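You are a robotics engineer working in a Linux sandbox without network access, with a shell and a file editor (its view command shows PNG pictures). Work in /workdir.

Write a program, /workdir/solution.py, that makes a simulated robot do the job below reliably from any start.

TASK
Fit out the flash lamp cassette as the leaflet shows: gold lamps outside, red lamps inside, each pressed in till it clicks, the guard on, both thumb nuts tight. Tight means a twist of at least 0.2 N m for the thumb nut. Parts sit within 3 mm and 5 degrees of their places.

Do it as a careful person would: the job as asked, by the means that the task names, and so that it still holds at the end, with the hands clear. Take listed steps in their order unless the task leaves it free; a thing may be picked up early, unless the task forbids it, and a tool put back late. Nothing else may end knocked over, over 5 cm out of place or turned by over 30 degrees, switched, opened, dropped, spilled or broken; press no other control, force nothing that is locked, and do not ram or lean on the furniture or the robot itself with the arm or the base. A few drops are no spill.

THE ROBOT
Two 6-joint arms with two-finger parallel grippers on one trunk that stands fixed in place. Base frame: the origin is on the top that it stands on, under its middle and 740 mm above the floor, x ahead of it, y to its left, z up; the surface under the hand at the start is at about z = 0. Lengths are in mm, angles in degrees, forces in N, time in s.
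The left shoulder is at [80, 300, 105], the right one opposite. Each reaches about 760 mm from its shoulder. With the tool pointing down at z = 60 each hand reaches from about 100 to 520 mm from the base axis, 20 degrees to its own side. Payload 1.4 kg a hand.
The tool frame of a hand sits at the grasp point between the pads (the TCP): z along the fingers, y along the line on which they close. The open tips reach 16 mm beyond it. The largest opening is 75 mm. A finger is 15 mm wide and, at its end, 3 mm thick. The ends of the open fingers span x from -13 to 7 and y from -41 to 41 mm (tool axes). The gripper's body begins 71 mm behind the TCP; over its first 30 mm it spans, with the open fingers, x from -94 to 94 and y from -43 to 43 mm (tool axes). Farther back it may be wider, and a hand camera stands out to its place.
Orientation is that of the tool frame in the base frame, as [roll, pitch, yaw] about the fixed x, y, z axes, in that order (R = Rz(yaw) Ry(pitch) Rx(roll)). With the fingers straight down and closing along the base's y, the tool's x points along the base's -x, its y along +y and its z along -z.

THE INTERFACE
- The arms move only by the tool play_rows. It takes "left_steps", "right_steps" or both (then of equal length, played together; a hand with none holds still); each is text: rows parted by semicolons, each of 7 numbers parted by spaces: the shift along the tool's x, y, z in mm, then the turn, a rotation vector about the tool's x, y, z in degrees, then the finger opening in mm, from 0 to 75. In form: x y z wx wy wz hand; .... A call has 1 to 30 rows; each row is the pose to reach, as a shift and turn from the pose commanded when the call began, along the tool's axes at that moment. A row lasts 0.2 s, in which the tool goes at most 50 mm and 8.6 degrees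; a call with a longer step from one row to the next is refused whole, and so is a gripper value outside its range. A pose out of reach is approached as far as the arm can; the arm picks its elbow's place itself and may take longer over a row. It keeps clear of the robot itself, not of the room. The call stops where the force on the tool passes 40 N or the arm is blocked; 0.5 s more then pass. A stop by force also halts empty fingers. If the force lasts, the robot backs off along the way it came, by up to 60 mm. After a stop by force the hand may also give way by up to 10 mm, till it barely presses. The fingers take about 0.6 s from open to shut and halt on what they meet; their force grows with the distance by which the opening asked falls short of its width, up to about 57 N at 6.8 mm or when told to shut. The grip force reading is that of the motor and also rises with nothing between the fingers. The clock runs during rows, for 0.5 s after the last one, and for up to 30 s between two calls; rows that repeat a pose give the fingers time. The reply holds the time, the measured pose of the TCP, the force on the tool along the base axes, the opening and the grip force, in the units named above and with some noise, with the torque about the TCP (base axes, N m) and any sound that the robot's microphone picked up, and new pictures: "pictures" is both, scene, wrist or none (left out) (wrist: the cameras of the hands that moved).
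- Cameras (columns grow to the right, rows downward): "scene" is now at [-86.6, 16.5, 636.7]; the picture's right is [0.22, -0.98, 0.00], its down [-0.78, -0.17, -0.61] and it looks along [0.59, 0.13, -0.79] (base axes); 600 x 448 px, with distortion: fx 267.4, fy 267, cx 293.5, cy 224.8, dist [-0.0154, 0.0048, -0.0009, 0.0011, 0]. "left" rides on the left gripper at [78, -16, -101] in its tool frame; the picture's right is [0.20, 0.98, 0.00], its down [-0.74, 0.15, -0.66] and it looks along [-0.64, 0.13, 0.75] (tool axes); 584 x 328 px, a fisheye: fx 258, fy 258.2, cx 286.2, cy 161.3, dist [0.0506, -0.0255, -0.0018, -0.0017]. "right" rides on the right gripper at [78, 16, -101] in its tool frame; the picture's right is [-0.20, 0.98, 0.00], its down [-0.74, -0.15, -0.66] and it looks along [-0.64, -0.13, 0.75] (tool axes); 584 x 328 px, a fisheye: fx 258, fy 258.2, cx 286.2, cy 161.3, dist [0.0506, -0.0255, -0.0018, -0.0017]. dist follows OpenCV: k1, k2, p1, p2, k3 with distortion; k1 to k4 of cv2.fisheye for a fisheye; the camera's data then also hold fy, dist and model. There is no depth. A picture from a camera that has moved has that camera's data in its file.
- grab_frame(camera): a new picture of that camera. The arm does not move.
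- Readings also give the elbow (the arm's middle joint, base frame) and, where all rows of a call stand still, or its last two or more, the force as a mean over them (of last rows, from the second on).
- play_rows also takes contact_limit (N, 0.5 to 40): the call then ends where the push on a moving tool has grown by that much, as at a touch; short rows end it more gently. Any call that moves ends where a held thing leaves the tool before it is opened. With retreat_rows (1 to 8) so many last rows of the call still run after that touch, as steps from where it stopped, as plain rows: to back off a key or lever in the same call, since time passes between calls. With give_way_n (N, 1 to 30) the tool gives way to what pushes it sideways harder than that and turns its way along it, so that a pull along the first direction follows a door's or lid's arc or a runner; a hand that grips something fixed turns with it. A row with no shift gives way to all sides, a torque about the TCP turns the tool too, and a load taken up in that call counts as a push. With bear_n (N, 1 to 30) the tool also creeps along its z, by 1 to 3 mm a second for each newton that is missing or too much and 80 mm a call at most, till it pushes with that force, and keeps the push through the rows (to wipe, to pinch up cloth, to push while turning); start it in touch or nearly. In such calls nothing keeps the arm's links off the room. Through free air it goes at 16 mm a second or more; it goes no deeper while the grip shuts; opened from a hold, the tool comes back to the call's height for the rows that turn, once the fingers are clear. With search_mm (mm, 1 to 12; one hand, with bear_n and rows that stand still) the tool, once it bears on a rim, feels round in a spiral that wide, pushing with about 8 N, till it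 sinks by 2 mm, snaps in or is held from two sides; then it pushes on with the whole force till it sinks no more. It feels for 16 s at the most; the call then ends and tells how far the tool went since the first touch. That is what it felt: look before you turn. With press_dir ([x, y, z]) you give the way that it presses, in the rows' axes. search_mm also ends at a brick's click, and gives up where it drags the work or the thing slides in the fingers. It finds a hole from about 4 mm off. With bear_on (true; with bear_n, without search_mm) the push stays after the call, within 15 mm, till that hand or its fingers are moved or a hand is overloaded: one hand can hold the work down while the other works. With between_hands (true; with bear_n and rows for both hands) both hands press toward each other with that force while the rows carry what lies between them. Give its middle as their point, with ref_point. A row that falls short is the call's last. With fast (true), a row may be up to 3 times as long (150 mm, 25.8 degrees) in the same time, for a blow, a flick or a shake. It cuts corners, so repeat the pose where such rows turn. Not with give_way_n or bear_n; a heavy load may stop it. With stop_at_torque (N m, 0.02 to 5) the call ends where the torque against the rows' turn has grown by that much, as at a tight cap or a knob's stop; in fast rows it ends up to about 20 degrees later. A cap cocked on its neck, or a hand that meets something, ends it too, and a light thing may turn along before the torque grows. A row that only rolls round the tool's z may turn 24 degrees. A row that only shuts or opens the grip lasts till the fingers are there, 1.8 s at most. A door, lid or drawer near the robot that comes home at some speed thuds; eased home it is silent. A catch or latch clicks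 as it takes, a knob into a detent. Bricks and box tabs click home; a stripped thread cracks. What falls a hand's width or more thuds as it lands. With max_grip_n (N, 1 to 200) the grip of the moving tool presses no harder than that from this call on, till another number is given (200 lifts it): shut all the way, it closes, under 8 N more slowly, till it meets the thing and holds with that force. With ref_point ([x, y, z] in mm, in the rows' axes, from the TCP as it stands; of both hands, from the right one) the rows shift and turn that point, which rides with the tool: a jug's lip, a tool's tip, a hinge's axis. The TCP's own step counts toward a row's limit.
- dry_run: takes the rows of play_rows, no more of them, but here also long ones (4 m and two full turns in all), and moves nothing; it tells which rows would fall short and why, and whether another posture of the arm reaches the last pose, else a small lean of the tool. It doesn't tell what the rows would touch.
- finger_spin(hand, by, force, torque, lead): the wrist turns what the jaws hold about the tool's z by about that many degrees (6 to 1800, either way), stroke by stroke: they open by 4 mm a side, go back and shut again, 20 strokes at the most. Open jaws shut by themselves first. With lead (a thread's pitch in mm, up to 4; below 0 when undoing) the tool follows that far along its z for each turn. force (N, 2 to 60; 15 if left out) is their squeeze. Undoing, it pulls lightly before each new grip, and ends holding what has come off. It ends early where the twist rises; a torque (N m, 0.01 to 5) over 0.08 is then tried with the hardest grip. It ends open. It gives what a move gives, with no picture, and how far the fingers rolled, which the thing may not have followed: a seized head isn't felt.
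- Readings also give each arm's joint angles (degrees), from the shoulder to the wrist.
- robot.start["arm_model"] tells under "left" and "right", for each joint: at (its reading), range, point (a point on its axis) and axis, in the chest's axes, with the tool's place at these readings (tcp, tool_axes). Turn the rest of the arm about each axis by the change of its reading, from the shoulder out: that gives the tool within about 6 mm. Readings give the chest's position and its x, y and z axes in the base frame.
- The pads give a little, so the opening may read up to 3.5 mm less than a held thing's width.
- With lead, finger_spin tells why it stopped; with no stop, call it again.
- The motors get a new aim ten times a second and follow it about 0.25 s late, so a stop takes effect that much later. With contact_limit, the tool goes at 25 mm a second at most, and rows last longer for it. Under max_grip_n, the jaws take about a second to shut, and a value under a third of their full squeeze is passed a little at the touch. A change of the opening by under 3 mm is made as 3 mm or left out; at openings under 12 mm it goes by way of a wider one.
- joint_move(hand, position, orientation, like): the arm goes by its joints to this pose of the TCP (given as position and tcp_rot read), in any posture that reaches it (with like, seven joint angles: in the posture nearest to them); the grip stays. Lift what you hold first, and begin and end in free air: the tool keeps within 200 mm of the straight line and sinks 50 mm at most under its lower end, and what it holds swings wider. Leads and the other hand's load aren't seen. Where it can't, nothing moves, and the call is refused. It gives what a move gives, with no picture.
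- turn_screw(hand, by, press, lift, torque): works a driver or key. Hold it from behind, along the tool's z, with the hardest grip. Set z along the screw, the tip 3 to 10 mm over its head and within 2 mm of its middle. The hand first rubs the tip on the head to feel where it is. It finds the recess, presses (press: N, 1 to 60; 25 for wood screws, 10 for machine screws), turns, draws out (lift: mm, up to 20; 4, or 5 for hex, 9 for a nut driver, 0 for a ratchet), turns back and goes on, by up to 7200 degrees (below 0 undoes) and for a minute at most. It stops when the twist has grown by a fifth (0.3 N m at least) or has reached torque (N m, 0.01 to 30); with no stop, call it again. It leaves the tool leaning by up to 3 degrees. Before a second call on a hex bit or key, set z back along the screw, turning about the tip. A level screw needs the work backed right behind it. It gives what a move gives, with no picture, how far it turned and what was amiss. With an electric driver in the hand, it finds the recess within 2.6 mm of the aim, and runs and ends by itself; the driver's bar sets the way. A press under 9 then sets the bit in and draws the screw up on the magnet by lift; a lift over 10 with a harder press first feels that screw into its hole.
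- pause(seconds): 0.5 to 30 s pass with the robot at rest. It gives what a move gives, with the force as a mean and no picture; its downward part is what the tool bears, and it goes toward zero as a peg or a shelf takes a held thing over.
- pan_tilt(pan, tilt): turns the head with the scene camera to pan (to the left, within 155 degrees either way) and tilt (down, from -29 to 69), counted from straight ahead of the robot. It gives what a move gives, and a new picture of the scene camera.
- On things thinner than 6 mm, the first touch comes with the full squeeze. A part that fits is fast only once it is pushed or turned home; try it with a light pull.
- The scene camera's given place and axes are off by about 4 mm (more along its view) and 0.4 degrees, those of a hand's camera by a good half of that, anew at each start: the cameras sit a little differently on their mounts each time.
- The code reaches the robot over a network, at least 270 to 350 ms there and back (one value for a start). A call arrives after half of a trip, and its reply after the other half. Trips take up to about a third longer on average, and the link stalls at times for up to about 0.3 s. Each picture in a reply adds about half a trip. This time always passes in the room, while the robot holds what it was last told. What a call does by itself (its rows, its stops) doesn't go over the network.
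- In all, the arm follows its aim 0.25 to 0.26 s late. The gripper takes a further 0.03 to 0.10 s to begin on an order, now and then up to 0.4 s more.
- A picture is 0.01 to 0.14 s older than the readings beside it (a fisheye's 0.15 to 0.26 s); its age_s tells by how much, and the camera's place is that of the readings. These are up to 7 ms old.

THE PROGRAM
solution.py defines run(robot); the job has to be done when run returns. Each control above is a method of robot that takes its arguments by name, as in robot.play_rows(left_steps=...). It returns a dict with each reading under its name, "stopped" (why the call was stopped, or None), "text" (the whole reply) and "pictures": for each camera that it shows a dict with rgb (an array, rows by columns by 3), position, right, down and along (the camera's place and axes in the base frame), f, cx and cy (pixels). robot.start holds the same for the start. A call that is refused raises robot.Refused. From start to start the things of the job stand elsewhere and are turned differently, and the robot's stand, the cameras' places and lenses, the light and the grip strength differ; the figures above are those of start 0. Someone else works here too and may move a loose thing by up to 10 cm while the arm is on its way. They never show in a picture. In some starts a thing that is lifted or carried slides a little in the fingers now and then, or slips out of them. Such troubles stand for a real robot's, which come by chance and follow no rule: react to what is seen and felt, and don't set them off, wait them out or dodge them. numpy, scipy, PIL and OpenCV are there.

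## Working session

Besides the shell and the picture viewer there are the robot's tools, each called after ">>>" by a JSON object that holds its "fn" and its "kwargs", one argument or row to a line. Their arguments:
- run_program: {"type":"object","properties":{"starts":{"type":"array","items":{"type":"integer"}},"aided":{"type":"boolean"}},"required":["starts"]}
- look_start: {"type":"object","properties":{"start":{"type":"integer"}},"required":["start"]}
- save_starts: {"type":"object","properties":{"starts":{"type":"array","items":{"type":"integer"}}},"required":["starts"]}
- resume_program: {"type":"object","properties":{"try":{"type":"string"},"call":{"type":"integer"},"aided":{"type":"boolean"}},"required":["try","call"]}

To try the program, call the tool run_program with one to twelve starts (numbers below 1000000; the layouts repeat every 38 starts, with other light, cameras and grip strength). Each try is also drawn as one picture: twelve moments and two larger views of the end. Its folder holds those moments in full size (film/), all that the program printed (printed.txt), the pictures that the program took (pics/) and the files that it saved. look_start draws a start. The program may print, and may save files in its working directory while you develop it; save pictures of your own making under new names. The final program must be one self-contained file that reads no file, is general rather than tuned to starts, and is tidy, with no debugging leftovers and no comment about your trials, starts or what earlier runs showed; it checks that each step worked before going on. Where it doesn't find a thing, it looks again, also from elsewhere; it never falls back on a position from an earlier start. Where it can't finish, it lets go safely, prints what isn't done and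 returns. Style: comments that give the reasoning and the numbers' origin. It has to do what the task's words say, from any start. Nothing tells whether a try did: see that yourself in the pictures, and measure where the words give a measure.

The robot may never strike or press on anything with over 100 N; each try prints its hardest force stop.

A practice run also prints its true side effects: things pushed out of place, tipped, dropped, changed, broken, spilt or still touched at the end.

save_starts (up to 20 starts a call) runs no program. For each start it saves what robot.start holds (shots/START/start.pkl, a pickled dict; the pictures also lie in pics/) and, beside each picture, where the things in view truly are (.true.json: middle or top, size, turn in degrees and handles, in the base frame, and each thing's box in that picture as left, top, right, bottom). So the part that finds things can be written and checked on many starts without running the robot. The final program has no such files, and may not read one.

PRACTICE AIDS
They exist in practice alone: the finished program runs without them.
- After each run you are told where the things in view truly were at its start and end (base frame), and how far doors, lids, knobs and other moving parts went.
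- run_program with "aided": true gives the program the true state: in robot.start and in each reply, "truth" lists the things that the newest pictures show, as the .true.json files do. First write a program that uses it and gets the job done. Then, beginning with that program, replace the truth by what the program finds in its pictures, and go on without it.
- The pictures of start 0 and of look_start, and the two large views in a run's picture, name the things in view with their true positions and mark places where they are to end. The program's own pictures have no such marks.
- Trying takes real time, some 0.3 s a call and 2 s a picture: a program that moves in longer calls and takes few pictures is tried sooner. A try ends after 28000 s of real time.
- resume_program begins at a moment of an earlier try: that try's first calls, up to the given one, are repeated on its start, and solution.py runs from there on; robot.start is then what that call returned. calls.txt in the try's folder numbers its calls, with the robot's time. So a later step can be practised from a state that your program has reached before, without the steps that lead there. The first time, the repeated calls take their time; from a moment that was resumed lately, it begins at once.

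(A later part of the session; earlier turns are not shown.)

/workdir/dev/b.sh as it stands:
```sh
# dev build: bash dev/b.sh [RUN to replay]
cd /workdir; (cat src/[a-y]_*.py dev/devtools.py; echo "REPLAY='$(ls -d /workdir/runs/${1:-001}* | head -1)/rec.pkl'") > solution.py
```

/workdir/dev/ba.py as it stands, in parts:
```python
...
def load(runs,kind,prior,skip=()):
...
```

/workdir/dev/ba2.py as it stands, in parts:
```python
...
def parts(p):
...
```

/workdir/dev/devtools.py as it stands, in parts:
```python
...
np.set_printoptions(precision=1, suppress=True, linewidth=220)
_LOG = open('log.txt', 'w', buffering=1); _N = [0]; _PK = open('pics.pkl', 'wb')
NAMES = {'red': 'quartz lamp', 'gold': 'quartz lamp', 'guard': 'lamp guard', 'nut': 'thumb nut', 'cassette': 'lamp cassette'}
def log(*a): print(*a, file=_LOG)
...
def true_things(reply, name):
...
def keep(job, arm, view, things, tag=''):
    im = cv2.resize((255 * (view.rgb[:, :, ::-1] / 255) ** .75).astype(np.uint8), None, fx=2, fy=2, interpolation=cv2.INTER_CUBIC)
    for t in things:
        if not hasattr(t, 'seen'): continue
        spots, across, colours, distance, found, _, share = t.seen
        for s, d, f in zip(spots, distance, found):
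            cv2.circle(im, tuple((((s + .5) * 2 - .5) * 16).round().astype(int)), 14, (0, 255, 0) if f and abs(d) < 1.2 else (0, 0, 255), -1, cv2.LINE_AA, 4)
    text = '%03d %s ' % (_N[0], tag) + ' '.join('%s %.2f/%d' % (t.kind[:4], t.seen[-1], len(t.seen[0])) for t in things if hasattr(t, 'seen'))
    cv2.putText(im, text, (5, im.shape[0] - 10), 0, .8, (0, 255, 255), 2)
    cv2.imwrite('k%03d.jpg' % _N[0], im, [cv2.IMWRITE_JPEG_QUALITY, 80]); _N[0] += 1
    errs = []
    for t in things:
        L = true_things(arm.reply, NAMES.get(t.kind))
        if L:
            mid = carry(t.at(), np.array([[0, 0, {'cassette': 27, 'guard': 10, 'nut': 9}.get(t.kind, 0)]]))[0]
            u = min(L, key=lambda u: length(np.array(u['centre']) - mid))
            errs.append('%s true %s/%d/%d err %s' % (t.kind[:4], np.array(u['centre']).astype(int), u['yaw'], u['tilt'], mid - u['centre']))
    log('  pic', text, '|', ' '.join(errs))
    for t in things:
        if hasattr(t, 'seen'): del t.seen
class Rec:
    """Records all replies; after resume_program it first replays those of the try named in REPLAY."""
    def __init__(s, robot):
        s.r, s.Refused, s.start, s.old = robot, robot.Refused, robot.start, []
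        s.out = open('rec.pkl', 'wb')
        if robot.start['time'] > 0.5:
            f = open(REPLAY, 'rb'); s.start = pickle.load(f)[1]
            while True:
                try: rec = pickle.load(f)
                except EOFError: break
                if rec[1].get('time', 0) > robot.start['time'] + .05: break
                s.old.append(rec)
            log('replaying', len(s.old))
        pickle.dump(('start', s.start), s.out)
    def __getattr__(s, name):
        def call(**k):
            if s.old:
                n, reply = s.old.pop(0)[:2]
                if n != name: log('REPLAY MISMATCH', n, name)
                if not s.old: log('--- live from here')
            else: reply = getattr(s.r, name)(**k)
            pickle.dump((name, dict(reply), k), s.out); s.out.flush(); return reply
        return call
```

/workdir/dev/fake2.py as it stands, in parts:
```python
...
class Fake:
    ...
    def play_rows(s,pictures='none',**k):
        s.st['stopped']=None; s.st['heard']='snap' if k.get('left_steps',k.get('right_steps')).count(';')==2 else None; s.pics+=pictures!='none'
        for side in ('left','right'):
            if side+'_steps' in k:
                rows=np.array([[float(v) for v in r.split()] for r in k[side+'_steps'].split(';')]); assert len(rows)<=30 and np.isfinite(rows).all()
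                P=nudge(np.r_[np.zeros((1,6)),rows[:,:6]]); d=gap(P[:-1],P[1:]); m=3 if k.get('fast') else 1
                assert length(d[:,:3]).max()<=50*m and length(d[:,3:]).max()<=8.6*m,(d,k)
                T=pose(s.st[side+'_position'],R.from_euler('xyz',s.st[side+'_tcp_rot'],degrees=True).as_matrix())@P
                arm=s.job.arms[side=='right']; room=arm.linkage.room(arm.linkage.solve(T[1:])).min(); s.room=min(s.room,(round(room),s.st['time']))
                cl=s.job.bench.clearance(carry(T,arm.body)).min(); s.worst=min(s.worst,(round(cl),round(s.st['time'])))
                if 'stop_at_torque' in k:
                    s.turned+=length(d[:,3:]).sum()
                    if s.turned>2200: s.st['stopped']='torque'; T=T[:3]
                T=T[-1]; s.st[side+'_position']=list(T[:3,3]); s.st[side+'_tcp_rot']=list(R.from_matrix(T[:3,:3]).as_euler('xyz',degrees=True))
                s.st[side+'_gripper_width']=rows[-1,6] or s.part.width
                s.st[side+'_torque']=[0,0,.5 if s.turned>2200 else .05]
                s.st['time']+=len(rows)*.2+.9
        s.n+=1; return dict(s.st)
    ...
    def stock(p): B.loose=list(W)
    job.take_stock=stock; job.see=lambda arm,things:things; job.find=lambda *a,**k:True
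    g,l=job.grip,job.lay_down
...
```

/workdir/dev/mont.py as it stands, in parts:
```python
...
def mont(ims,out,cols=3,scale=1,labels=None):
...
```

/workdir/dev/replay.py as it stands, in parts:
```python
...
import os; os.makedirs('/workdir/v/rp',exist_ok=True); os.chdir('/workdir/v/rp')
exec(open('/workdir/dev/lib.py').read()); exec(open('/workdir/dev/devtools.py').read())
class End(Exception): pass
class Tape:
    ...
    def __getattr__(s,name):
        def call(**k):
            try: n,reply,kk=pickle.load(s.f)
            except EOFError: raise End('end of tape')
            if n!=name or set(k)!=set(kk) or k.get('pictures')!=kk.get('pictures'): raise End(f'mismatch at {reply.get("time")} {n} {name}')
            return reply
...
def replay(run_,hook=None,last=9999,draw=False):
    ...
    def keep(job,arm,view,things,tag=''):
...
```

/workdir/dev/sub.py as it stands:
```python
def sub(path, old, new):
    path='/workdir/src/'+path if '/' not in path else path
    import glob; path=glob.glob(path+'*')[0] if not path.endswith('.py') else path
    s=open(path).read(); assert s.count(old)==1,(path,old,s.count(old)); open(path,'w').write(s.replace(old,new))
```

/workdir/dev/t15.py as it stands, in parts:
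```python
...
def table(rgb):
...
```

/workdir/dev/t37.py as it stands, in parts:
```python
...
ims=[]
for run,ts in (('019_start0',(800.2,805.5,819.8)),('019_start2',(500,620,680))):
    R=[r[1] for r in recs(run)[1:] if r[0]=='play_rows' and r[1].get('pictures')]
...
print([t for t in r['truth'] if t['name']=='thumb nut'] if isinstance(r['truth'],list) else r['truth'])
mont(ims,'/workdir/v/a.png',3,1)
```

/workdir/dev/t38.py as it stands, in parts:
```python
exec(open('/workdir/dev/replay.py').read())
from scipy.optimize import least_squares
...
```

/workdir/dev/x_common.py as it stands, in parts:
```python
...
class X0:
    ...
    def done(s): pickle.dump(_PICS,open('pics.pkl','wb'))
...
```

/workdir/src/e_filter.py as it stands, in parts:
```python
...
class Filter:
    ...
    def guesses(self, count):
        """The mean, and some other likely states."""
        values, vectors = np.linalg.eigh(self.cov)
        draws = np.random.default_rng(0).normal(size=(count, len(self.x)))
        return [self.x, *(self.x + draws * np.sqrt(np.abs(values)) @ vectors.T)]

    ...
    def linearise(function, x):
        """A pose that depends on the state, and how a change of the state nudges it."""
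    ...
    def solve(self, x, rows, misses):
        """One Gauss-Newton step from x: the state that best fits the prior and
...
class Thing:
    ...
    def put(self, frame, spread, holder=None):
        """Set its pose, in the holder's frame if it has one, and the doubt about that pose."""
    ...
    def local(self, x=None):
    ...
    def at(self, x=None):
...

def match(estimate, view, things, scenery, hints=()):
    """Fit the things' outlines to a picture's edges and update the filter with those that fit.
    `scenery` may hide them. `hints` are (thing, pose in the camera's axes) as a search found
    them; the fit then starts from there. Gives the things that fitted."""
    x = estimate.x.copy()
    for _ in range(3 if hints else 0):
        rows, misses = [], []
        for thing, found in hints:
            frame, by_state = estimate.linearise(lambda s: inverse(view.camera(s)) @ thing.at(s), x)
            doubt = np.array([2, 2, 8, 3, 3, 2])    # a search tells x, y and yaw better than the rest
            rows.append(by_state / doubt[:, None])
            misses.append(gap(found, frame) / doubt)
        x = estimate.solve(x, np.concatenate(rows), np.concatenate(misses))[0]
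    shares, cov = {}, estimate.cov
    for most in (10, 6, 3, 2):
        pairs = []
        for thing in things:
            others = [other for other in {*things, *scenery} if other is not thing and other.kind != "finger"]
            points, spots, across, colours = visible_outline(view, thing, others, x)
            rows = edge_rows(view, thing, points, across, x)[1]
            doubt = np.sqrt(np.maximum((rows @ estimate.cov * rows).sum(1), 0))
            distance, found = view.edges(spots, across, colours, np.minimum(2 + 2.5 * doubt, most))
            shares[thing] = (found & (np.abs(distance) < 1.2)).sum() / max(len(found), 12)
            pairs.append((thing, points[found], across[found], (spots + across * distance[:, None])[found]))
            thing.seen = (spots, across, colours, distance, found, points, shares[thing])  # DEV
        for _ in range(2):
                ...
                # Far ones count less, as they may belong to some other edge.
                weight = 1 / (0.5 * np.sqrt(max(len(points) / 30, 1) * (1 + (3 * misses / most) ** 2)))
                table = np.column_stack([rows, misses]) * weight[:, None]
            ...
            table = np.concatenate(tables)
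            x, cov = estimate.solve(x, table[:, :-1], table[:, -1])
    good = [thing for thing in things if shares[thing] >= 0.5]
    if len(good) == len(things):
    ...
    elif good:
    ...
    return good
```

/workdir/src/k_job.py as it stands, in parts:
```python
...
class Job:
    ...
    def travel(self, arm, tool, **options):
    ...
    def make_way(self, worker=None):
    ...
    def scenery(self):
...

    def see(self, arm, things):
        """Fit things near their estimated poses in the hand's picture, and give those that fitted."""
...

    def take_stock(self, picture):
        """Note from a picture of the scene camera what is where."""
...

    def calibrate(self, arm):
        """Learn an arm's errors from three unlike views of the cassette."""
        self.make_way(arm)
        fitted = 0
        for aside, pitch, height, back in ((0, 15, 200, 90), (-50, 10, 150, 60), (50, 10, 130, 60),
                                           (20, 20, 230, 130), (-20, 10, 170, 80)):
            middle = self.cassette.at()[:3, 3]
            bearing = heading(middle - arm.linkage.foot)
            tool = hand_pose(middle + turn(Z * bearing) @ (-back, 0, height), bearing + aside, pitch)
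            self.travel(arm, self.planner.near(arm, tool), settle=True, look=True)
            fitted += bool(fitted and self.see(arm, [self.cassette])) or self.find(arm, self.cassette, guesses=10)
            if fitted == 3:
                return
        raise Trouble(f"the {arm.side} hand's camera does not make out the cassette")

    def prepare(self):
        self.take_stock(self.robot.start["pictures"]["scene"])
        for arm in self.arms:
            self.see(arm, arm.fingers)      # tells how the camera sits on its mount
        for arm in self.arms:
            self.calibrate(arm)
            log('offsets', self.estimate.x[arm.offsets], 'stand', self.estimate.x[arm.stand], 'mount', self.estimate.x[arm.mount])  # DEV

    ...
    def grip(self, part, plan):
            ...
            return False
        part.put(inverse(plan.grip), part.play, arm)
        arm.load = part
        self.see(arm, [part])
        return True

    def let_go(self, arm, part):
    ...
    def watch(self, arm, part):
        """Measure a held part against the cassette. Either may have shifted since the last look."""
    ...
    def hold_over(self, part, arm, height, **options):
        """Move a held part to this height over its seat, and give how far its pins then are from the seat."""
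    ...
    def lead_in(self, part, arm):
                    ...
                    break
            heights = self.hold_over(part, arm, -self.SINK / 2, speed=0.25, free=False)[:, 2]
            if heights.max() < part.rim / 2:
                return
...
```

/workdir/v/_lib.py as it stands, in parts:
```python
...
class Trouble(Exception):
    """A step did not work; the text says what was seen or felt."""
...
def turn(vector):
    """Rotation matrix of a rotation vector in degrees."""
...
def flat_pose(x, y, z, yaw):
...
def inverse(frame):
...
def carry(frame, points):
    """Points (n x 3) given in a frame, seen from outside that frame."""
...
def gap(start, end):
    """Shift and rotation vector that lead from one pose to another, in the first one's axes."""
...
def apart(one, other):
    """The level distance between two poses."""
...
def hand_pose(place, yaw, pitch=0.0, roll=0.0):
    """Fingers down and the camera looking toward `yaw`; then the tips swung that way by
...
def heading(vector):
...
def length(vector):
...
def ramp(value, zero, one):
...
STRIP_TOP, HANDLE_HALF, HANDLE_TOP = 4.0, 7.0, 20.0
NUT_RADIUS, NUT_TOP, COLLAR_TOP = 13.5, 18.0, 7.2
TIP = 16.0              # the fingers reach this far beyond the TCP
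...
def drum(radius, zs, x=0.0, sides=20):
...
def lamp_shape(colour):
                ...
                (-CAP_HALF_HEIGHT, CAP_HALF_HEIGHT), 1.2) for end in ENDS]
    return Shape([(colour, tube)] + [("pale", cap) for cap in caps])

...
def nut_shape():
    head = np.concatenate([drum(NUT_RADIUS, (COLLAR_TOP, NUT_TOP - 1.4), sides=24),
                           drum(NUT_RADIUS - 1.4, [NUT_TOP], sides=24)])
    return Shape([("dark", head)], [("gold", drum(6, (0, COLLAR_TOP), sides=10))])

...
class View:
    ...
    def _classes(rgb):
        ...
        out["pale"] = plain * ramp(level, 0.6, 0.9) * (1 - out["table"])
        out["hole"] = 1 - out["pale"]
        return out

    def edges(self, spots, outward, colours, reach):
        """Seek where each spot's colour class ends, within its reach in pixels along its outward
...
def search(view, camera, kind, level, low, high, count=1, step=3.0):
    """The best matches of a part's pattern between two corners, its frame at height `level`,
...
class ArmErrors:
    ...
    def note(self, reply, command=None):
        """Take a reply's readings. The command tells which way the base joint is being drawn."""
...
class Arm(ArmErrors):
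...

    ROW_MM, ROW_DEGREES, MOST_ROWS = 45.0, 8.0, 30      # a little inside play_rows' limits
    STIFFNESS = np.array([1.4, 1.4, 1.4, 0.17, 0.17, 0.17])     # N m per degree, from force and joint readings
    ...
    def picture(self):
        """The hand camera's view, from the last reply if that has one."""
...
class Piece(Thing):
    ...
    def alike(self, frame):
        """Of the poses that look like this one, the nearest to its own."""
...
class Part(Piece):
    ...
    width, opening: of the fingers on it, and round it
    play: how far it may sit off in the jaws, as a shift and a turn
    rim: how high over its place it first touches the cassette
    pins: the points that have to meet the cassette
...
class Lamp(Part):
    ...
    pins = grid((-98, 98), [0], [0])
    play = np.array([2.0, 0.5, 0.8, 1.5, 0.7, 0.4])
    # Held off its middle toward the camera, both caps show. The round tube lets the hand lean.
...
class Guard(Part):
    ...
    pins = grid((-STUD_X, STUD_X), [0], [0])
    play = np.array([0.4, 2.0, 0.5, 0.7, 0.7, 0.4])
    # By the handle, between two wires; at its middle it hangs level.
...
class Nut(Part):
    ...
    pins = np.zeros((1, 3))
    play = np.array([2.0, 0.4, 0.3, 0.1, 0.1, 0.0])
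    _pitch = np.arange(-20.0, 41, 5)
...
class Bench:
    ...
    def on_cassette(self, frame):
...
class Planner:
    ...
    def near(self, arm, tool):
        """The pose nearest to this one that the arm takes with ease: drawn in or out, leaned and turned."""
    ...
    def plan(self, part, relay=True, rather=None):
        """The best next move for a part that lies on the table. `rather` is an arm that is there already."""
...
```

```bash
cd /workdir && python3 - <<'E'
import sys; sys.path.insert(0,'/workdir/dev')
from sub import sub
# shapes
sub('b_','NUT_RADIUS, NUT_TOP, COLLAR_TOP = 13.5, 18.0, 7.2','NUT_RADIUS, NUT_TOP, COLLAR_TOP = 13.4, 18.0, 7.0')
sub('b_','''    head = np.concatenate([drum(NUT_RADIUS, (COLLAR_TOP, NUT_TOP - 1.4), sides=24),
                           drum(NUT_RADIUS - 1.4, [NUT_TOP], sides=24)])
''','''    chamfer = 1.5
    head = np.concatenate([drum(NUT_RADIUS, (COLLAR_TOP + chamfer, NUT_TOP - chamfer), sides=36),
                           drum(NUT_RADIUS - chamfer, (COLLAR_TOP, NUT_TOP), sides=36)])
''')
sub('b_','[("pale", cap) for cap in caps]','[("cream", cap) for cap in caps]')
sub('c_','''        out["hole"] = 1 - out["pale"]
''','''        out["hole"] = 1 - out["pale"]
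        # A lamp's ceramic caps are yellower, by 0.11, than the reflector, in light and in shade.
        out["cream"] = plain * ramp(np.minimum(red, green) - blue, -0.03, 0.12) * ramp(level, 0.35, 0.55)
''')
# filter
sub('e_','draws * np.sqrt(np.abs(values)) @ vectors.T)]','draws @ (vectors * np.sqrt(np.abs(values))) @ vectors.T)]')
s=open('/workdir/src/e_filter.py').read()
a=s.index('def match('); 
s=s[:a]+'''# A state that fits a picture, and the share of each thing's outline that then lies on an edge.
Fit = namedtuple("Fit", "x cov shares")


def fit_outlines(estimate, view, things, scenery, hint=None):
    """Fit the things' outlines to a picture's edges; `scenery` may hide them. A `hint` is the first
    thing's pose in the camera's axes as a search found it; the fit then starts from there."""
    x = estimate.x.copy()
    for _ in range(0 if hint is None else 3):
        frame, by_state = estimate.linearise(lambda s: inverse(view.camera(s)) @ things[0].at(s), x)
        doubt = np.array([2, 2, 8, 3, 3, 2])    # a search tells x, y and yaw better than the rest
        x = estimate.solve(x, by_state / doubt[:, None], gap(hint, frame) / doubt)[0]
'''+s[s.index('    shares, cov = {}, estimate.cov'):s.index('    good = [thing for thing in things if shares')]+'''    return Fit(x, cov, shares)
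'''
s=s.replace('for most in (10, 6, 3, 2):','for most in (10, 6, 3, 2) if hint is None else (14, 10, 10, 6, 3, 2):')
s=s.replace('for other in {*things, *scenery} if','for other in dict.fromkeys(things + scenery) if')
open('/workdir/src/e_filter.py','w').write(s)
s=open('/workdir/src/k_job.py').read()
s=s[:s.index('    def see(')]+'''    def see(self, arm, things, least=0.5):
        """Fit things near their estimated poses in the hand's picture, and give those of which
        the `least` share of the outline fitted. Only they are learned from."""
        view, good = arm.picture(), things
        while good:
            fit = fit_outlines(self.estimate, view, good, things + self.scenery())
            if min(fit.shares.values()) >= least:
                self.estimate.x, self.estimate.cov = fit.x, fit.cov
                break
            good = [thing for thing in good if fit.shares[thing] >= least]
        keep(self, arm, view, things, 'see')  # DEV
        return good

    def find(self, arm, piece, guesses=0, least=0.6):
        """Search the hand's picture for a piece within 12 cm of its last place, and fit it.
        While the arm's errors are unknown, search under several guesses of them."""
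        view, last, hints = arm.picture(), piece.at(), []
        for x in self.estimate.guesses(guesses):
            camera = view.camera(x)
            for score, frame in search(view, camera, piece.kind, piece.level, last[:2, 3] - 120, last[:2, 3] + 120, 2):
                if score > piece.least_score and (piece is self.cassette or not self.bench.on_cassette(frame)):
                    hints.append((score, inverse(camera) @ piece.alike(frame)))
        hints.sort(key=lambda hint: -hint[0])
        fits = [fit_outlines(self.estimate, view, [piece], self.scenery(), hint) for _, hint in hints[:8]]
        log('find', piece.kind, ' '.join('%.2f:%.2f' % (h[0], f.shares[piece]) for h, f in zip(hints, fits)))  # DEV
        fits = [fit for fit in fits if fit.shares[piece] >= least]
        if fits:
            # Of like parts, the one nearest to the last place is meant.
            best = max(fits, key=lambda fit: fit.shares[piece] - apart(piece.at(fit.x), last) / 400)
            self.estimate.x, self.estimate.cov = best.x, best.cov
            mark(view, piece, self.scenery())  # DEV
        keep(self, arm, view, [piece], 'find')  # DEV
        return bool(fits)

'''+s[s.index('    def take_stock('):]
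s=s[:s.index('    def calibrate(')]+'''    def calibrate(self, arm):
        """Learn an arm's errors from three unlike views of the cassette that bear each other out."""
        self.make_way(arm)
        before, fitted = (self.estimate.x.copy(), self.estimate.cov.copy()), 0
        for aside, pitch, height, back in 2 * ((0, 15, 200, 90), (-50, 10, 150, 60), (50, 10, 130, 60),
                                               (20, 20, 230, 130), (-20, 10, 170, 80)):
            middle = self.cassette.at()[:3, 3]
            bearing = heading(middle - arm.linkage.foot)
            tool = hand_pose(middle + turn(Z * bearing) @ (-back, 0, height), bearing + aside, pitch)
            self.travel(arm, self.planner.near(arm, tool), settle=True, look=True)
            # A true fit of the bare cassette takes in over 0.8 of its outline, a false one up to 0.7.
            if fitted and self.see(arm, [self.cassette], least=0.75):
                fitted += 1
            else:
                self.estimate.x, self.estimate.cov = (part.copy() for part in before)
                note_op('restore', before)  # DEV
                fitted = int(self.find(arm, self.cassette, guesses=15, least=0.75))
            if fitted == 3:
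                return
        raise Trouble(f"the {arm.side} hand's camera does not make out the cassette")

'''+s[s.index('    def prepare('):]
open('/workdir/src/k_job.py','w').write(s)
sub('k_','''        part.put(inverse(plan.grip), part.play, arm)
        arm.load = part
        self.see(arm, [part])
        return True
''','''        # One camera tells depth poorly, so measure the part in the jaws while it still lies on the table.
        held = arm.at() @ inverse(plan.grip)
        part.put(flat_pose(*held[:2, 3], part.level, heading(held[:3, 0])), part.shove)
        self.see(arm, [part])
        part.put(inverse(arm.at()) @ part.at(), part.play, arm)
        arm.load = part
        return True
''')
sub('h_','''    play: how far it may sit off in the jaws, as a shift and a turn
''','''    shove: how far it may lie off when the jaws have shut on it, as a shift and a turn
    play: how far it may move in the jaws unnoticed
''')
sub('h_','''    play = np.array([2.0, 0.5, 0.8, 1.5, 0.7, 0.4])''','''    shove, play = np.array([[2, 1, 0.2, 2, 0.1, 0.7], [1.0, 0.3, 0.6, 1.0, 0.7, 0.3]])''')
sub('h_','''    play = np.array([0.4, 2.0, 0.5, 0.7, 0.7, 0.4])''','''    shove, play = np.array([[1, 2, 0.2, 0.1, 0.1, 0.7], [0.3, 1.0, 0.6, 0.7, 0.7, 0.3]])''')
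sub('h_','''    play = np.array([2.0, 0.4, 0.3, 0.1, 0.1, 0.0])''','''    shove, play = np.array([[2, 1, 0.2, 0, 0, 0], [1.0, 0.3, 0.6, 0.3, 0.5, 0]])''')
sub('k_','''            heights = self.hold_over(part, arm, -self.SINK / 2, speed=0.25, free=False)[:, 2]
''','''            part.doubt(part.play * (0, 0, 0, 0, 3, 0))      # a touch may tilt it in the jaws
            heights = self.hold_over(part, arm, -self.SINK / 2, speed=0.25, free=False)[:, 2]
''')
s=open('/workdir/dev/devtools.py').read()
s=s[:s.index("    errs = []")]+'''    errs = []
    C = true_things(arm.reply, 'lamp cassette') or true_things(job.robot.start, 'lamp cassette')
    for t in things:
        L = true_things(arm.reply, NAMES.get(t.kind))
        if L:
            mid = carry(t.at(), np.array([[0, 0, {'cassette': 27, 'guard': 10, 'nut': 9}.get(t.kind, 0)]]))[0]
            u = min(L, key=lambda u: length(np.array(u['centre']) - mid)); c = np.array(u['centre'])
            if t.kind == 'cassette' or not t.holder: errs.append('%s %s/%d/%d err %s' % (t.kind[:4], c.astype(int), u['yaw'], u['tilt'], mid - c) if len(things) == 1 else '')
            else:
                ce = job.cassette.at(); ct = job.cassette.alike(flat_pose(*C[0]['centre'][:2], 0, C[0]['yaw'])); a, b = carry(inverse(ce), mid[None])[0], carry(inverse(ct), c[None])[0]
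                errs.append('%s in cass %s tilt %d err %s' % (t.kind[:4], b, u['tilt'], a - b))
    log('  pic', text, '|', ' '.join(errs))
    for t in things:
        if hasattr(t, 'seen'): del t.seen
def mark(view, piece, scenery): fit_outlines(piece.estimate, view, [piece], scenery)
_OPS = open('ops.pkl', 'wb'); _DEPTH = [0]; _THINGS = []
def _enc(v):
    if isinstance(v, Thing): return ('thing', v.block.start)
    if isinstance(v, ArmErrors): return ('arm', v.side)
    if isinstance(v, list): return [_enc(u) for u in v]
    if isinstance(v, dict) and 'time' in v: return ('reply', v['time'])
    return None if isinstance(v, (Job, Filter)) else v
def note_op(name, *a, **k): pickle.dump((name, [_enc(v) for v in a], k), _OPS); _OPS.flush()
def _wrap(cls, name):
    f = getattr(cls, name)
    def g(*a, **k):
        if not _DEPTH[0]: note_op(cls.__name__ + '.' + name, *a, **k)
        _DEPTH[0] += 1
        try: return f(*a, **k)
        finally: _DEPTH[0] -= 1
    setattr(cls, name, g)
for _c, _n in ((Job, '__init__'), (ArmErrors, 'note'), (Filter, 'loosen'), (Thing, 'put'), (Thing, 'doubt'), (Job, 'see'), (Job, 'find')):
    if _n == '__init__':
        _init = Job.__init__
        def _quiet(s, r): _DEPTH[0] += 1; _init(s, r); _DEPTH[0] -= 1
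        Job.__init__ = _quiet
    else: _wrap(_c, _n)
'''+s[s.index("class Rec:"):]
s=s.replace("; _PK = open('pics.pkl', 'wb')","")
open('/workdir/dev/devtools.py','w').write(s)
E
cat > dev/t35.py <<'E'
exec(open('/workdir/dev/replay.py').read())
ims=[]
T=Tape('019_start0'); job=Job(T); job.prepare(); arm=job.arms[0]; p=job.parts[1]; job.parts[0].put(job.parts[0].place,np.zeros(6),job.cassette)
g=np.where((Lamp._pitch==25)&(Lamp._roll==12)&(Lamp._back==42))[0][0]; grip=Lamp.grips[g]
while 1:
    n,r,k=pickle.load(T.f)
    if n!='play_rows' or 'left_steps' not in k: continue
    arm.reply=r; arm.note(r); t=r['time']
    if t<136: continue
    if t>203: break
    if not r.get('pictures'): continue
    if t<137:
        held=arm.at()@inverse(grip); p.put(flat_pose(*held[:2,3],9,heading(held[:3,0])),p.shove); job.see(arm,[p]); p.put(inverse(arm.at())@p.at(),p.play,arm)
    else:
        if arm.at()[2,3]<42: p.doubt(p.play*(0,0,0,0,3,0))
        job.watch(arm,p)
    log(t,'in hand',gap(inverse(grip),p.local()))
    if t in (136.2,154.6,158.4,162.1): ims.append(cv2.imread('k%03d.jpg'%(_N[0]-1))[0:460,430:770])
mont(ims,'/workdir/v/a.png',4,1.2)
E
time python3 dev/t35.py; grep -v '^  \[' v/rp/log.txt | cut -c1-170
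```

```text
stock: cassette 0.64 [375. 230.] leaflet 0.86 [584. 158.]
   gold 1.00 162,-113 gold 0.84 456,-98 guard 0.76 192,553 guard 0.59 168,550 nut 0.82 273,559 red 0.97 303,-56 red 0.84 393,-140 red 0.83 654,-137
  pic 000 see fing 1.00/38 fing 1.00/36 | 
  pic 001 see fing 1.00/36 fing 1.00/38 | 
find cassette 0.76:0.84 0.69:0.85 0.59:0.86 0.55:0.86 0.54:0.60 0.48:0.86 0.48:0.61 0.46:0.86
  pic 002 find cass 0.85/335 | cass [381 232  27]/-83/0 err [-4.9 -1.  -0. ]
  pic 003 see cass 0.89/311 | cass [381 232  27]/-83/0 err [-5.1 -1.8 -0. ]
  pic 004 see cass 0.90/352 | cass [381 232  27]/-83/0 err [-6. -1. -0.]
offsets [-0.3 -1.1  0.5  0.9 -0.8  1.9] stand [ 0.  -0.2  0.2  0.1 -0.2  0. ] mount [ 1.  -0.7 -0.9  0.3  0.1  0.1]
find cassette 0.73:0.89 0.72:0.91 0.51:0.68 0.50:0.49 0.49:0.60 0.47:0.71 0.45:0.91 0.44:0.91
  pic 005 find cass 0.89/273 | cass [381 232  27]/-83/0 err [-3.7  2.3  0. ]
  pic 006 see cass 0.89/339 | cass [381 232  27]/-83/0 err [-4.3  2.1  0. ]
  pic 007 see cass 0.85/247 | cass [381 232  27]/-83/0 err [-4.5  2.2 -0. ]
offsets [ 0.2 -0.4  0.2 -0.9  0.1  1.9] stand [-2.4 -1.5  0.  -0.2 -0.9  0. ] mount [ 0.5 -0.8 -0.8 -0.   0.  -0. ]
  pic 008 see red 0.79/92 | red [ 431 -194    9]/-94/0 err [-0.4  0.9  0. ]
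136.2 in hand [-1.4  0.3 -0.9  1.1  0.4  0.5]
  pic 009 see cass 0.79/135 red 0.81/89 |  red in cass [ -2.9 -39.9  80. ] tilt 1 err [2.  0.5 3.1]
143.8 in hand [-1.3  0.3 -0.7  2.7  0.1  0.5]
  pic 010 see cass 0.85/390 red 0.74/90 |  red in cass [ -2.9 -39.9  47. ] tilt 2 err [1.7 0.2 3.4]
147.5 in hand [-1.3  0.3 -0.5  2.7  0.1  0.5]
  pic 011 see cass 0.86/452 red 0.62/91 |  red in cass [ -1.7 -38.1  39. ] tilt 1 err [1.7 0.2 3.1]
151.1 in hand [-1.6  0.3 -0.5  2.6  0.3  0.5]
  pic 012 see cass 0.86/457 red 0.69/91 |  red in cass [ -1.8 -39.1  38. ] tilt 1 err [2.  0.3 3.5]
154.6 in hand [-1.7  0.3 -0.4  2.7  0.2  0.6]
  pic 013 see cass 0.87/447 red 0.60/53 |  red in cass [  0.2 -39.3  29. ] tilt 3 err [ 2.3 -0.1  0.8]
158.4 in hand [-2.2  0.5 -0.4  2.8 -0.9  0.4]
  pic 014 see cass 0.84/354 red 0.71/92 |  red in cass [ -4.8 -38.7  49. ] tilt 3 err [ 2.5 -0.3  1.2]
162.1 in hand [-1.8  0.5 -0.3  2.8 -1.3  0.4]
  pic 015 see cass 0.87/454 red 0.54/93 |  red in cass [ -4.6 -37.7  40. ] tilt 3 err [ 2.4 -0.5  0.7]
165.7 in hand [-1.7  0.6 -0.1  2.3 -1.4  0.4]
  pic 016 see cass 0.81/411 red 0.49/93 |  red in cass [ -6.6 -37.5  41. ] tilt 3 err [ 2.6 -0.8  1.6]
  pic 017 see red 0.53/92 | red in cass [ -6.6 -37.5  41. ] tilt 3 err [ 2.7 -0.5  2.5]
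169.2 in hand [-1.9  0.2  0.8  0.7 -1.9  0.1]
  pic 018 see cass 0.87/429 red 0.52/92 |  red in cass [ -5.6 -37.6  41. ] tilt 4 err [ 2.  -0.3  2.7]
172.8 in hand [-1.9  0.   1.3  0.9 -2.2 -0. ]
  pic 019 see cass 0.85/461 red 0.56/62 |  red in cass [ -6.7 -38.5  32. ] tilt 4 err [ 2.6 -0.1  1.3]
176.5 in hand [-2.1 -0.   1.2  0.9 -2.3  0. ]
  pic 020 see cass 0.81/328 red 0.67/92 |  red in cass [ -6.5 -36.5  49. ] tilt 4 err [ 2.1 -0.1  3. ]
180.2 in hand [-1.9 -0.3  2.   1.  -3.  -0.1]
  pic 021 see cass 0.86/417 red 0.55/93 |  red in cass [ -4.6 -37.7  41. ] tilt 4 err [ 2.3 -0.   3.7]
183.8 in hand [-1.9 -0.3  2.3  1.  -3.2 -0.2]
  pic 022 see cass 0.86/451 red 0.60/62 |  red in cass [ -6.7 -38.5  32. ] tilt 5 err [3.1 0.1 2.3]
187.5 in hand [-2.3 -0.4  2.2  1.  -3.2 -0.2]
  pic 023 see cass 0.84/343 red 0.73/92 |  red in cass [ -4.6 -37.7  49. ] tilt 4 err [2.4 0.5 3.4]
191.2 in hand [-2.  -0.4  2.5  1.1 -3.6 -0.2]
  pic 024 see cass 0.87/431 red 0.59/92 |  red in cass [ -5.7 -38.6  40. ] tilt 4 err [2.4 0.7 3. ]
194.7 in hand [-2.  -0.4  2.7  0.9 -3.7 -0.2]
  pic 025 see cass 0.85/409 red 0.60/92 |  red in cass [ -5.6 -37.6  42. ] tilt 4 err [ 2.4 -0.2  3.7]
198.3 in hand [-1.9 -0.4  2.8  0.9 -3.7 -0.3]
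  pic 026 see cass 0.87/460 red 0.60/63 |  red in cass [ -6.6 -37.5  32. ] tilt 4 err [2.9 0.2 2.4]
202.0 in hand [-2.2 -0.4  2.6  0.9 -3.6 -0.2]
real	0m8.863s
user	0m13.806s
sys	0m0.266s
```

View /workdir/v/a.png

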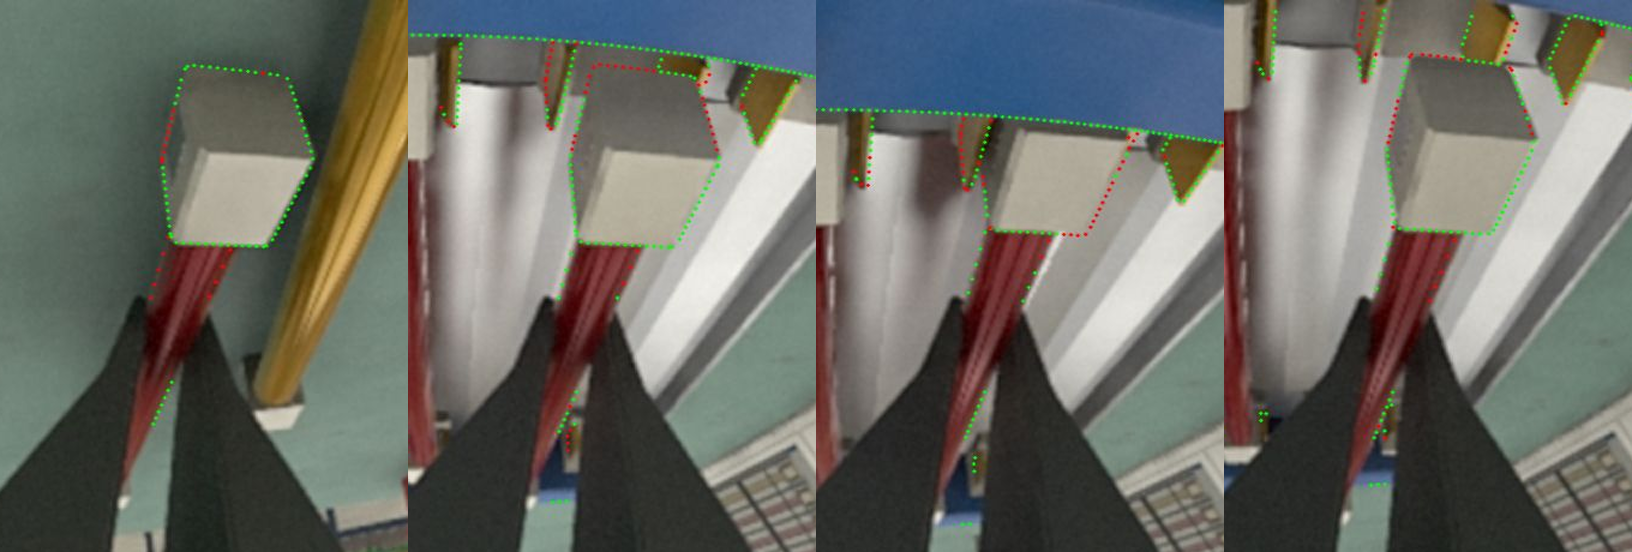

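```bash
cd /workdir
timeout 500 python3 dev/fake2.py 2 2>&1 | tail -3; bash dev/b.sh 019
```

```text
    if fitted and self.see(arm, [self.cassette], least=0.75):
                  ~~~~~~~~^^^^^^^^^^^^^^^^^^^^^^^^^^^^^^^^^^
TypeError: <lambda>() got an unexpected keyword argument 'least'
```

```bash
cd /workdir && sed -i 's/job.see=lambda arm,things:things/job.see=lambda arm,things,**k:things/' dev/fake2.py && timeout 500 python3 dev/fake2.py 2 2>&1 | tail -3
```

```text
2 ok calls 200 time 631 pics 92 clear (-13, 266) room (6, 0.0) cpu 2
```

>>> {"fn": "run_program", "kwargs": {
  "starts": [0,1,3,4,5,6],
  "aided": true
}}

```text
start 0: the program ran to its end; ended at 492 s after 166 calls; force stops 0; side effects: cassette lamp is still touched; picture: runs/020_start0/film.png
truly, at the start (base frame, mm): lamp cassette middle [381.0, 232.0, 27.0], turned -83.0 degrees; lamp guard middle [195.0, 559.0, 10.0], turned 97.0 degrees; quartz lamp middle [164.0, -115.0, 9.0], turned -73.0 degrees; quartz lamp middle [306.0, -58.0, 9.0], turned -70.0 degrees; quartz lamp middle [397.0, -138.0, 9.0], turned -95.0 degrees; quartz lamp middle [661.0, -139.0, 9.0], turned -156.0 degrees; quartz lamp middle [460.0, -100.0, 9.0], turned -84.0 degrees; thumb nut middle [161.0, 306.0, 9.0], turned 121.0 degrees; thumb nut middle [553.0, 338.0, 9.0], turned -149.0 degrees; terminal block middle [666.0, -358.0, 12.0], turned 98.0 degrees; leaflet middle [697.0, 173.0, 133.0], turned -92.0 degrees; terminal block middle [718.0, -350.0, 12.0], turned 91.0 degrees; parts bin middle [719.0, -360.0, 38.0], turned -86.0 degrees; terminal block middle [770.0, -366.0, 12.0], turned 97.0 degrees
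truly, at the end (base frame, mm): lamp cassette middle [381.0, 232.0, 27.0], turned -83.0 degrees; lamp guard middle [195.0, 559.0, 10.0], turned 97.0 degrees; quartz lamp middle [164.0, -115.0, 9.0], turned -73.0 degrees; quartz lamp middle [381.0, 232.0, 24.0], turned -83.0 degrees; quartz lamp middle [419.0, 237.0, 24.0], turned -83.0 degrees; quartz lamp middle [264.0, -591.0, 98.0], turned 124.0 degrees; quartz lamp middle [460.0, -100.0, 9.0], turned -84.0 degrees; thumb nut middle [161.0, 306.0, 9.0], turned 121.0 degrees; thumb nut middle [553.0, 338.0, 9.0], turned -149.0 degrees
Trying again: the red lamp is not where it should be in the jaws.
Trying again: the red lamp has slipped out of the fingers.
Trying again: the red lamp is not where it should be in the jaws.
Trying again: the red lamp is not where it should be in the jaws.
Trying again: the red lamp is not where it should be in the jaws.
Trying again: the red lamp is not where it should be in the jaws.
Trying again: the red lamp is not where it should be in the jaws.
Stopped: a pose is out of the right arm's reach. Not fitted: red lamp, gold lamp, gold lamp, guard, thumb nut, thumb nut.

start 1: the program ran to its end; ended at 605 s after 211 calls; force stops 0; side effects: none; picture: runs/020_start1/film.png
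truly, at the start (base frame, mm): lamp cassette middle [401.0, 215.0, 27.0], turned -93.0 degrees; lamp guard middle [426.0, 592.0, 10.0], turned 164.0 degrees; quartz lamp middle [298.0, -230.0, 9.0], turned -110.0 degrees; quartz lamp middle [176.0, 46.0, 9.0], turned 94.0 degrees; quartz lamp middle [380.0, -115.0, 9.0], turned -89.0 degrees; quartz lamp middle [557.0, 163.0, 9.0], turned 91.0 degrees; quartz lamp middle [472.0, -88.0, 9.0], turned -121.0 degrees; thumb nut middle [310.0, 398.0, 9.0], turned 104.0 degrees; thumb nut middle [228.0, 288.0, 9.0], turned 106.0 degrees; terminal block middle [666.0, -358.0, 12.0], turned 98.0 degrees; terminal block middle [718.0, -350.0, 12.0], turned 91.0 degrees; leaflet middle [704.0, 120.0, 133.0], turned -96.0 degrees; parts bin middle [719.0, -360.0, 38.0], turned -86.0 degrees; terminal block middle [770.0, -366.0, 12.0], turned 97.0 degrees
truly, at the end (base frame, mm): lamp cassette middle [401.0, 215.0, 27.0], turned -93.0 degrees; lamp guard middle [426.0, 592.0, 10.0], turned 164.0 degrees; quartz lamp middle [476.0, 210.0, 24.0], turned -94.0 degrees; quartz lamp middle [401.0, 215.0, 24.0], turned 87.0 degrees; quartz lamp middle [439.0, 213.0, 24.0], turned -94.0 degrees; quartz lamp middle [363.0, 217.0, 24.0], turned 87.0 degrees; quartz lamp middle [481.0, -88.0, 9.0], turned -121.0 degrees; thumb nut middle [310.0, 398.0, 9.0], turned 104.0 degrees; thumb nut middle [228.0, 288.0, 9.0], turned 106.0 degrees
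Trying again: the gold lamp is not where it should be in the jaws.
Trying again: the gold lamp is not where it should be in the jaws.
Trying again: the gold lamp is not where it should be in the jaws.
Trying again: the gold lamp is not where it should be in the jaws.
Trying again: the gold lamp is not where it should be in the jaws.
Trying again: the gold lamp is not where it should be in the jaws.
Stopped: the gold lamp could not be fitted. Not fitted: gold lamp, guard, thumb nut, thumb nut.

start 3: the program ran to its end; ended at 360 s after 131 calls; force stops 0; side effects: none; picture: runs/020_start3/film.png
truly, at the start (base frame, mm): lamp cassette middle [449.0, -13.0, 27.0], turned -86.0 degrees; lamp guard middle [424.0, 327.0, 10.0], turned 120.0 degrees; quartz lamp middle [240.0, -310.0, 9.0], turned 126.0 degrees; quartz lamp middle [160.0, -82.0, 9.0], turned 106.0 degrees; quartz lamp middle [369.0, -334.0, 9.0], turned -79.0 degrees; quartz lamp middle [547.0, -390.0, 9.0], turned 105.0 degrees; quartz lamp middle [467.0, -329.0, 9.0], turned -94.0 degrees; thumb nut middle [128.0, 234.0, 9.0], turned 38.0 degrees; thumb nut middle [203.0, 100.0, 9.0], turned -35.0 degrees; leaflet middle [716.0, -66.0, 133.0], turned -93.0 degrees; terminal block middle [666.0, 559.0, 12.0], turned 95.0 degrees; terminal block middle [666.0, -558.0, 12.0], turned 98.0 degrees; terminal block middle [718.0, -550.0, 12.0], turned 91.0 degrees; terminal block middle [719.0, 565.0, 12.0], turned 92.0 degrees; parts bin middle [719.0, 560.0, 38.0], turned -86.0 degrees; parts bin middle [719.0, -560.0, 38.0], turned -86.0 degrees
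truly, at the end (base frame, mm): lamp cassette middle [449.0, -13.0, 27.0], turned -86.0 degrees; lamp guard middle [424.0, 327.0, 10.0], turned 120.0 degrees; quartz lamp middle [240.0, -310.0, 9.0], turned 126.0 degrees; quartz lamp middle [163.0, -86.0, 9.0], turned 107.0 degrees; quartz lamp middle [369.0, -334.0, 9.0], turned -79.0 degrees; quartz lamp middle [547.0, -390.0, 9.0], turned 105.0 degrees; quartz lamp middle [467.0, -329.0, 9.0], turned -94.0 degrees; thumb nut middle [128.0, 234.0, 9.0], turned 38.0 degrees; thumb nut middle [203.0, 100.0, 9.0], turned -35.0 degrees; terminal block middle [666.0, -558.0, 12.0], turned 98.0 degrees; terminal block middle [666.0, 559.0, 12.0], turned 95.0 degrees
Trying again: the red lamp is not where it should be in the jaws.
Trying again: the red lamp is not where it should be in the jaws.
Trying again: the red lamp is not where it should be in the jaws.
Trying again: the red lamp is not where it should be in the jaws.
Trying again: the red lamp is not where it should be in the jaws.
Trying again: the red lamp is not where it should be in the jaws.
Stopped: the red lamp could not be fitted. Not fitted: red lamp, red lamp, red lamp, gold lamp, gold lamp, guard, thumb nut, thumb nut.

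start 4: the program ran to its end; ended at 510 s after 172 calls; force stops 0; side effects: none; picture: runs/020_start4/film.png
truly, at the start (base frame, mm): lamp cassette middle [396.0, 142.0, 27.0], turned -85.0 degrees; lamp guard middle [416.0, 481.0, 10.0], turned 94.0 degrees; quartz lamp middle [137.0, -134.0, 9.0], turned -77.0 degrees; quartz lamp middle [198.0, 33.0, 9.0], turned -93.0 degrees; quartz lamp middle [572.0, -252.0, 9.0], turned 74.0 degrees; quartz lamp middle [497.0, -161.0, 9.0], turned 95.0 degrees; quartz lamp middle [396.0, -146.0, 9.0], turned 79.0 degrees; thumb nut middle [248.0, 205.0, 9.0], turned -90.0 degrees; thumb nut middle [225.0, 427.0, 9.0], turned 60.0 degrees; leaflet middle [693.0, 182.0, 133.0], turned -89.0 degrees; parts bin middle [719.0, -460.0, 38.0], turned -86.0 degrees
truly, at the end (base frame, mm): lamp cassette middle [396.0, 142.0, 27.0], turned -85.0 degrees; lamp guard middle [416.0, 481.0, 10.0], turned 94.0 degrees; quartz lamp middle [137.0, -134.0, 9.0], turned -77.0 degrees; quartz lamp middle [396.0, 142.0, 24.0], turned -85.0 degrees; quartz lamp middle [572.0, -252.0, 9.0], turned 74.0 degrees; quartz lamp middle [498.0, -157.0, 9.0], turned 97.0 degrees; quartz lamp middle [396.0, -146.0, 9.0], turned 79.0 degrees; thumb nut middle [248.0, 205.0, 9.0], turned -90.0 degrees; thumb nut middle [225.0, 427.0, 9.0], turned 60.0 degrees
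Trying again: the red lamp is not where it should be in the jaws.
Trying again: the red lamp is not where it should be in the jaws.
Trying again: the red lamp is not where it should be in the jaws.
Trying again: the red lamp is not where it should be in the jaws.
Trying again: the red lamp is not where it should be in the jaws.
Trying again: the red lamp is not where it should be in the jaws.
Trying again: the red lamp is not where it should be in the jaws.
Trying again: the red lamp is not where it should be in the jaws.
Stopped: the red lamp could not be fitted. Not fitted: red lamp, red lamp, gold lamp, gold lamp, guard, thumb nut, thumb nut.

start 5: the program ran to its end; ended at 68 s after 13 calls; force stops 0; side effects: none; picture: runs/020_start5/film.png
truly, at the start (base frame, mm): lamp cassette middle [347.0, 85.0, 27.0], turned 1.0 degrees; lamp guard middle [377.0, 436.0, 10.0], turned -92.0 degrees; quartz lamp middle [338.0, -171.0, 9.0], turned -82.0 degrees; quartz lamp middle [146.0, -158.0, 9.0], turned 166.0 degrees; quartz lamp middle [166.0, 55.0, 9.0], turned -96.0 degrees; quartz lamp middle [600.0, -233.0, 9.0], turned 113.0 degrees; quartz lamp middle [431.0, -228.0, 9.0], turned -85.0 degrees; thumb nut middle [165.0, 246.0, 9.0], turned 48.0 degrees; thumb nut middle [433.0, 253.0, 9.0], turned -35.0 degrees; leaflet middle [638.0, 270.0, 133.0], turned -84.0 degrees; terminal block middle [616.0, -408.0, 12.0], turned 98.0 degrees; terminal block middle [668.0, -400.0, 12.0], turned 91.0 degrees; parts bin middle [669.0, -410.0, 38.0], turned -86.0 degrees; terminal block middle [720.0, -416.0, 12.0], turned 97.0 degrees
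truly, at the end (base frame, mm): lamp cassette middle [347.0, 85.0, 27.0], turned 1.0 degrees; lamp guard middle [377.0, 436.0, 10.0], turned -92.0 degrees; quartz lamp middle [338.0, -171.0, 9.0], turned -82.0 degrees; quartz lamp middle [146.0, -158.0, 9.0], turned 166.0 degrees; quartz lamp middle [166.0, 55.0, 9.0], turned -96.0 degrees; quartz lamp middle [600.0, -233.0, 9.0], turned 113.0 degrees; quartz lamp middle [431.0, -228.0, 9.0], turned -85.0 degrees; thumb nut middle [165.0, 246.0, 9.0], turned 48.0 degrees; thumb nut middle [433.0, 253.0, 9.0], turned -35.0 degrees; terminal block middle [616.0, -408.0, 12.0], turned 98.0 degrees; terminal block middle [616.0, 709.0, 12.0], turned 95.0 degrees
Trying again: the left arm was short of its goal.
Stopped: fetch. Not fitted: red lamp, red lamp, red lamp, gold lamp, gold lamp, guard, thumb nut, thumb nut.

start 6: the program ran to its end; ended at 95 s after 16 calls; force stops 0; side effects: none; picture: runs/020_start6/film.png
truly, at the start (base frame, mm): lamp cassette middle [409.0, 8.0, 27.0], turned 175.0 degrees; lamp guard middle [327.0, 367.0, 10.0], turned 78.0 degrees; quartz lamp middle [140.0, -76.0, 9.0], turned -72.0 degrees; quartz lamp middle [217.0, -404.0, 9.0], turned 69.0 degrees; quartz lamp middle [328.0, -272.0, 9.0], turned -78.0 degrees; quartz lamp middle [571.0, -320.0, 9.0], turned -49.0 degrees; quartz lamp middle [468.0, -307.0, 9.0], turned -91.0 degrees; thumb nut middle [327.0, 165.0, 9.0], turned 67.0 degrees; thumb nut middle [168.0, 84.0, 9.0], turned 19.0 degrees; terminal block middle [666.0, 559.0, 12.0], turned 95.0 degrees; leaflet middle [685.0, 27.0, 133.0], turned -94.0 degrees; terminal block middle [666.0, -558.0, 12.0], turned 98.0 degrees; terminal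 block middle [718.0, -550.0, 12.0], turned 91.0 degrees; terminal block middle [719.0, 565.0, 12.0], turned 92.0 degrees; parts bin middle [719.0, 560.0, 38.0], turned -86.0 degrees; parts bin middle [719.0, -560.0, 38.0], turned -86.0 degrees
truly, at the end (base frame, mm): lamp cassette middle [409.0, 8.0, 27.0], turned 175.0 degrees; lamp guard middle [327.0, 367.0, 10.0], turned 78.0 degrees; quartz lamp middle [140.0, -76.0, 9.0], turned -72.0 degrees; quartz lamp middle [217.0, -404.0, 9.0], turned 69.0 degrees; quartz lamp middle [328.0, -272.0, 9.0], turned -78.0 degrees; quartz lamp middle [571.0, -320.0, 9.0], turned -49.0 degrees; quartz lamp middle [468.0, -307.0, 9.0], turned -91.0 degrees; thumb nut middle [327.0, 165.0, 9.0], turned 67.0 degrees; thumb nut middle [168.0, 84.0, 9.0], turned 19.0 degrees; terminal block middle [666.0, -558.0, 12.0], turned 98.0 degrees; terminal block middle [666.0, 559.0, 12.0], turned 95.0 degrees
Stopped: the right hand's camera does not make out the cassette. Not fitted: red lamp, red lamp, red lamp, gold lamp, gold lamp, guard, thumb nut, thumb nut.
```

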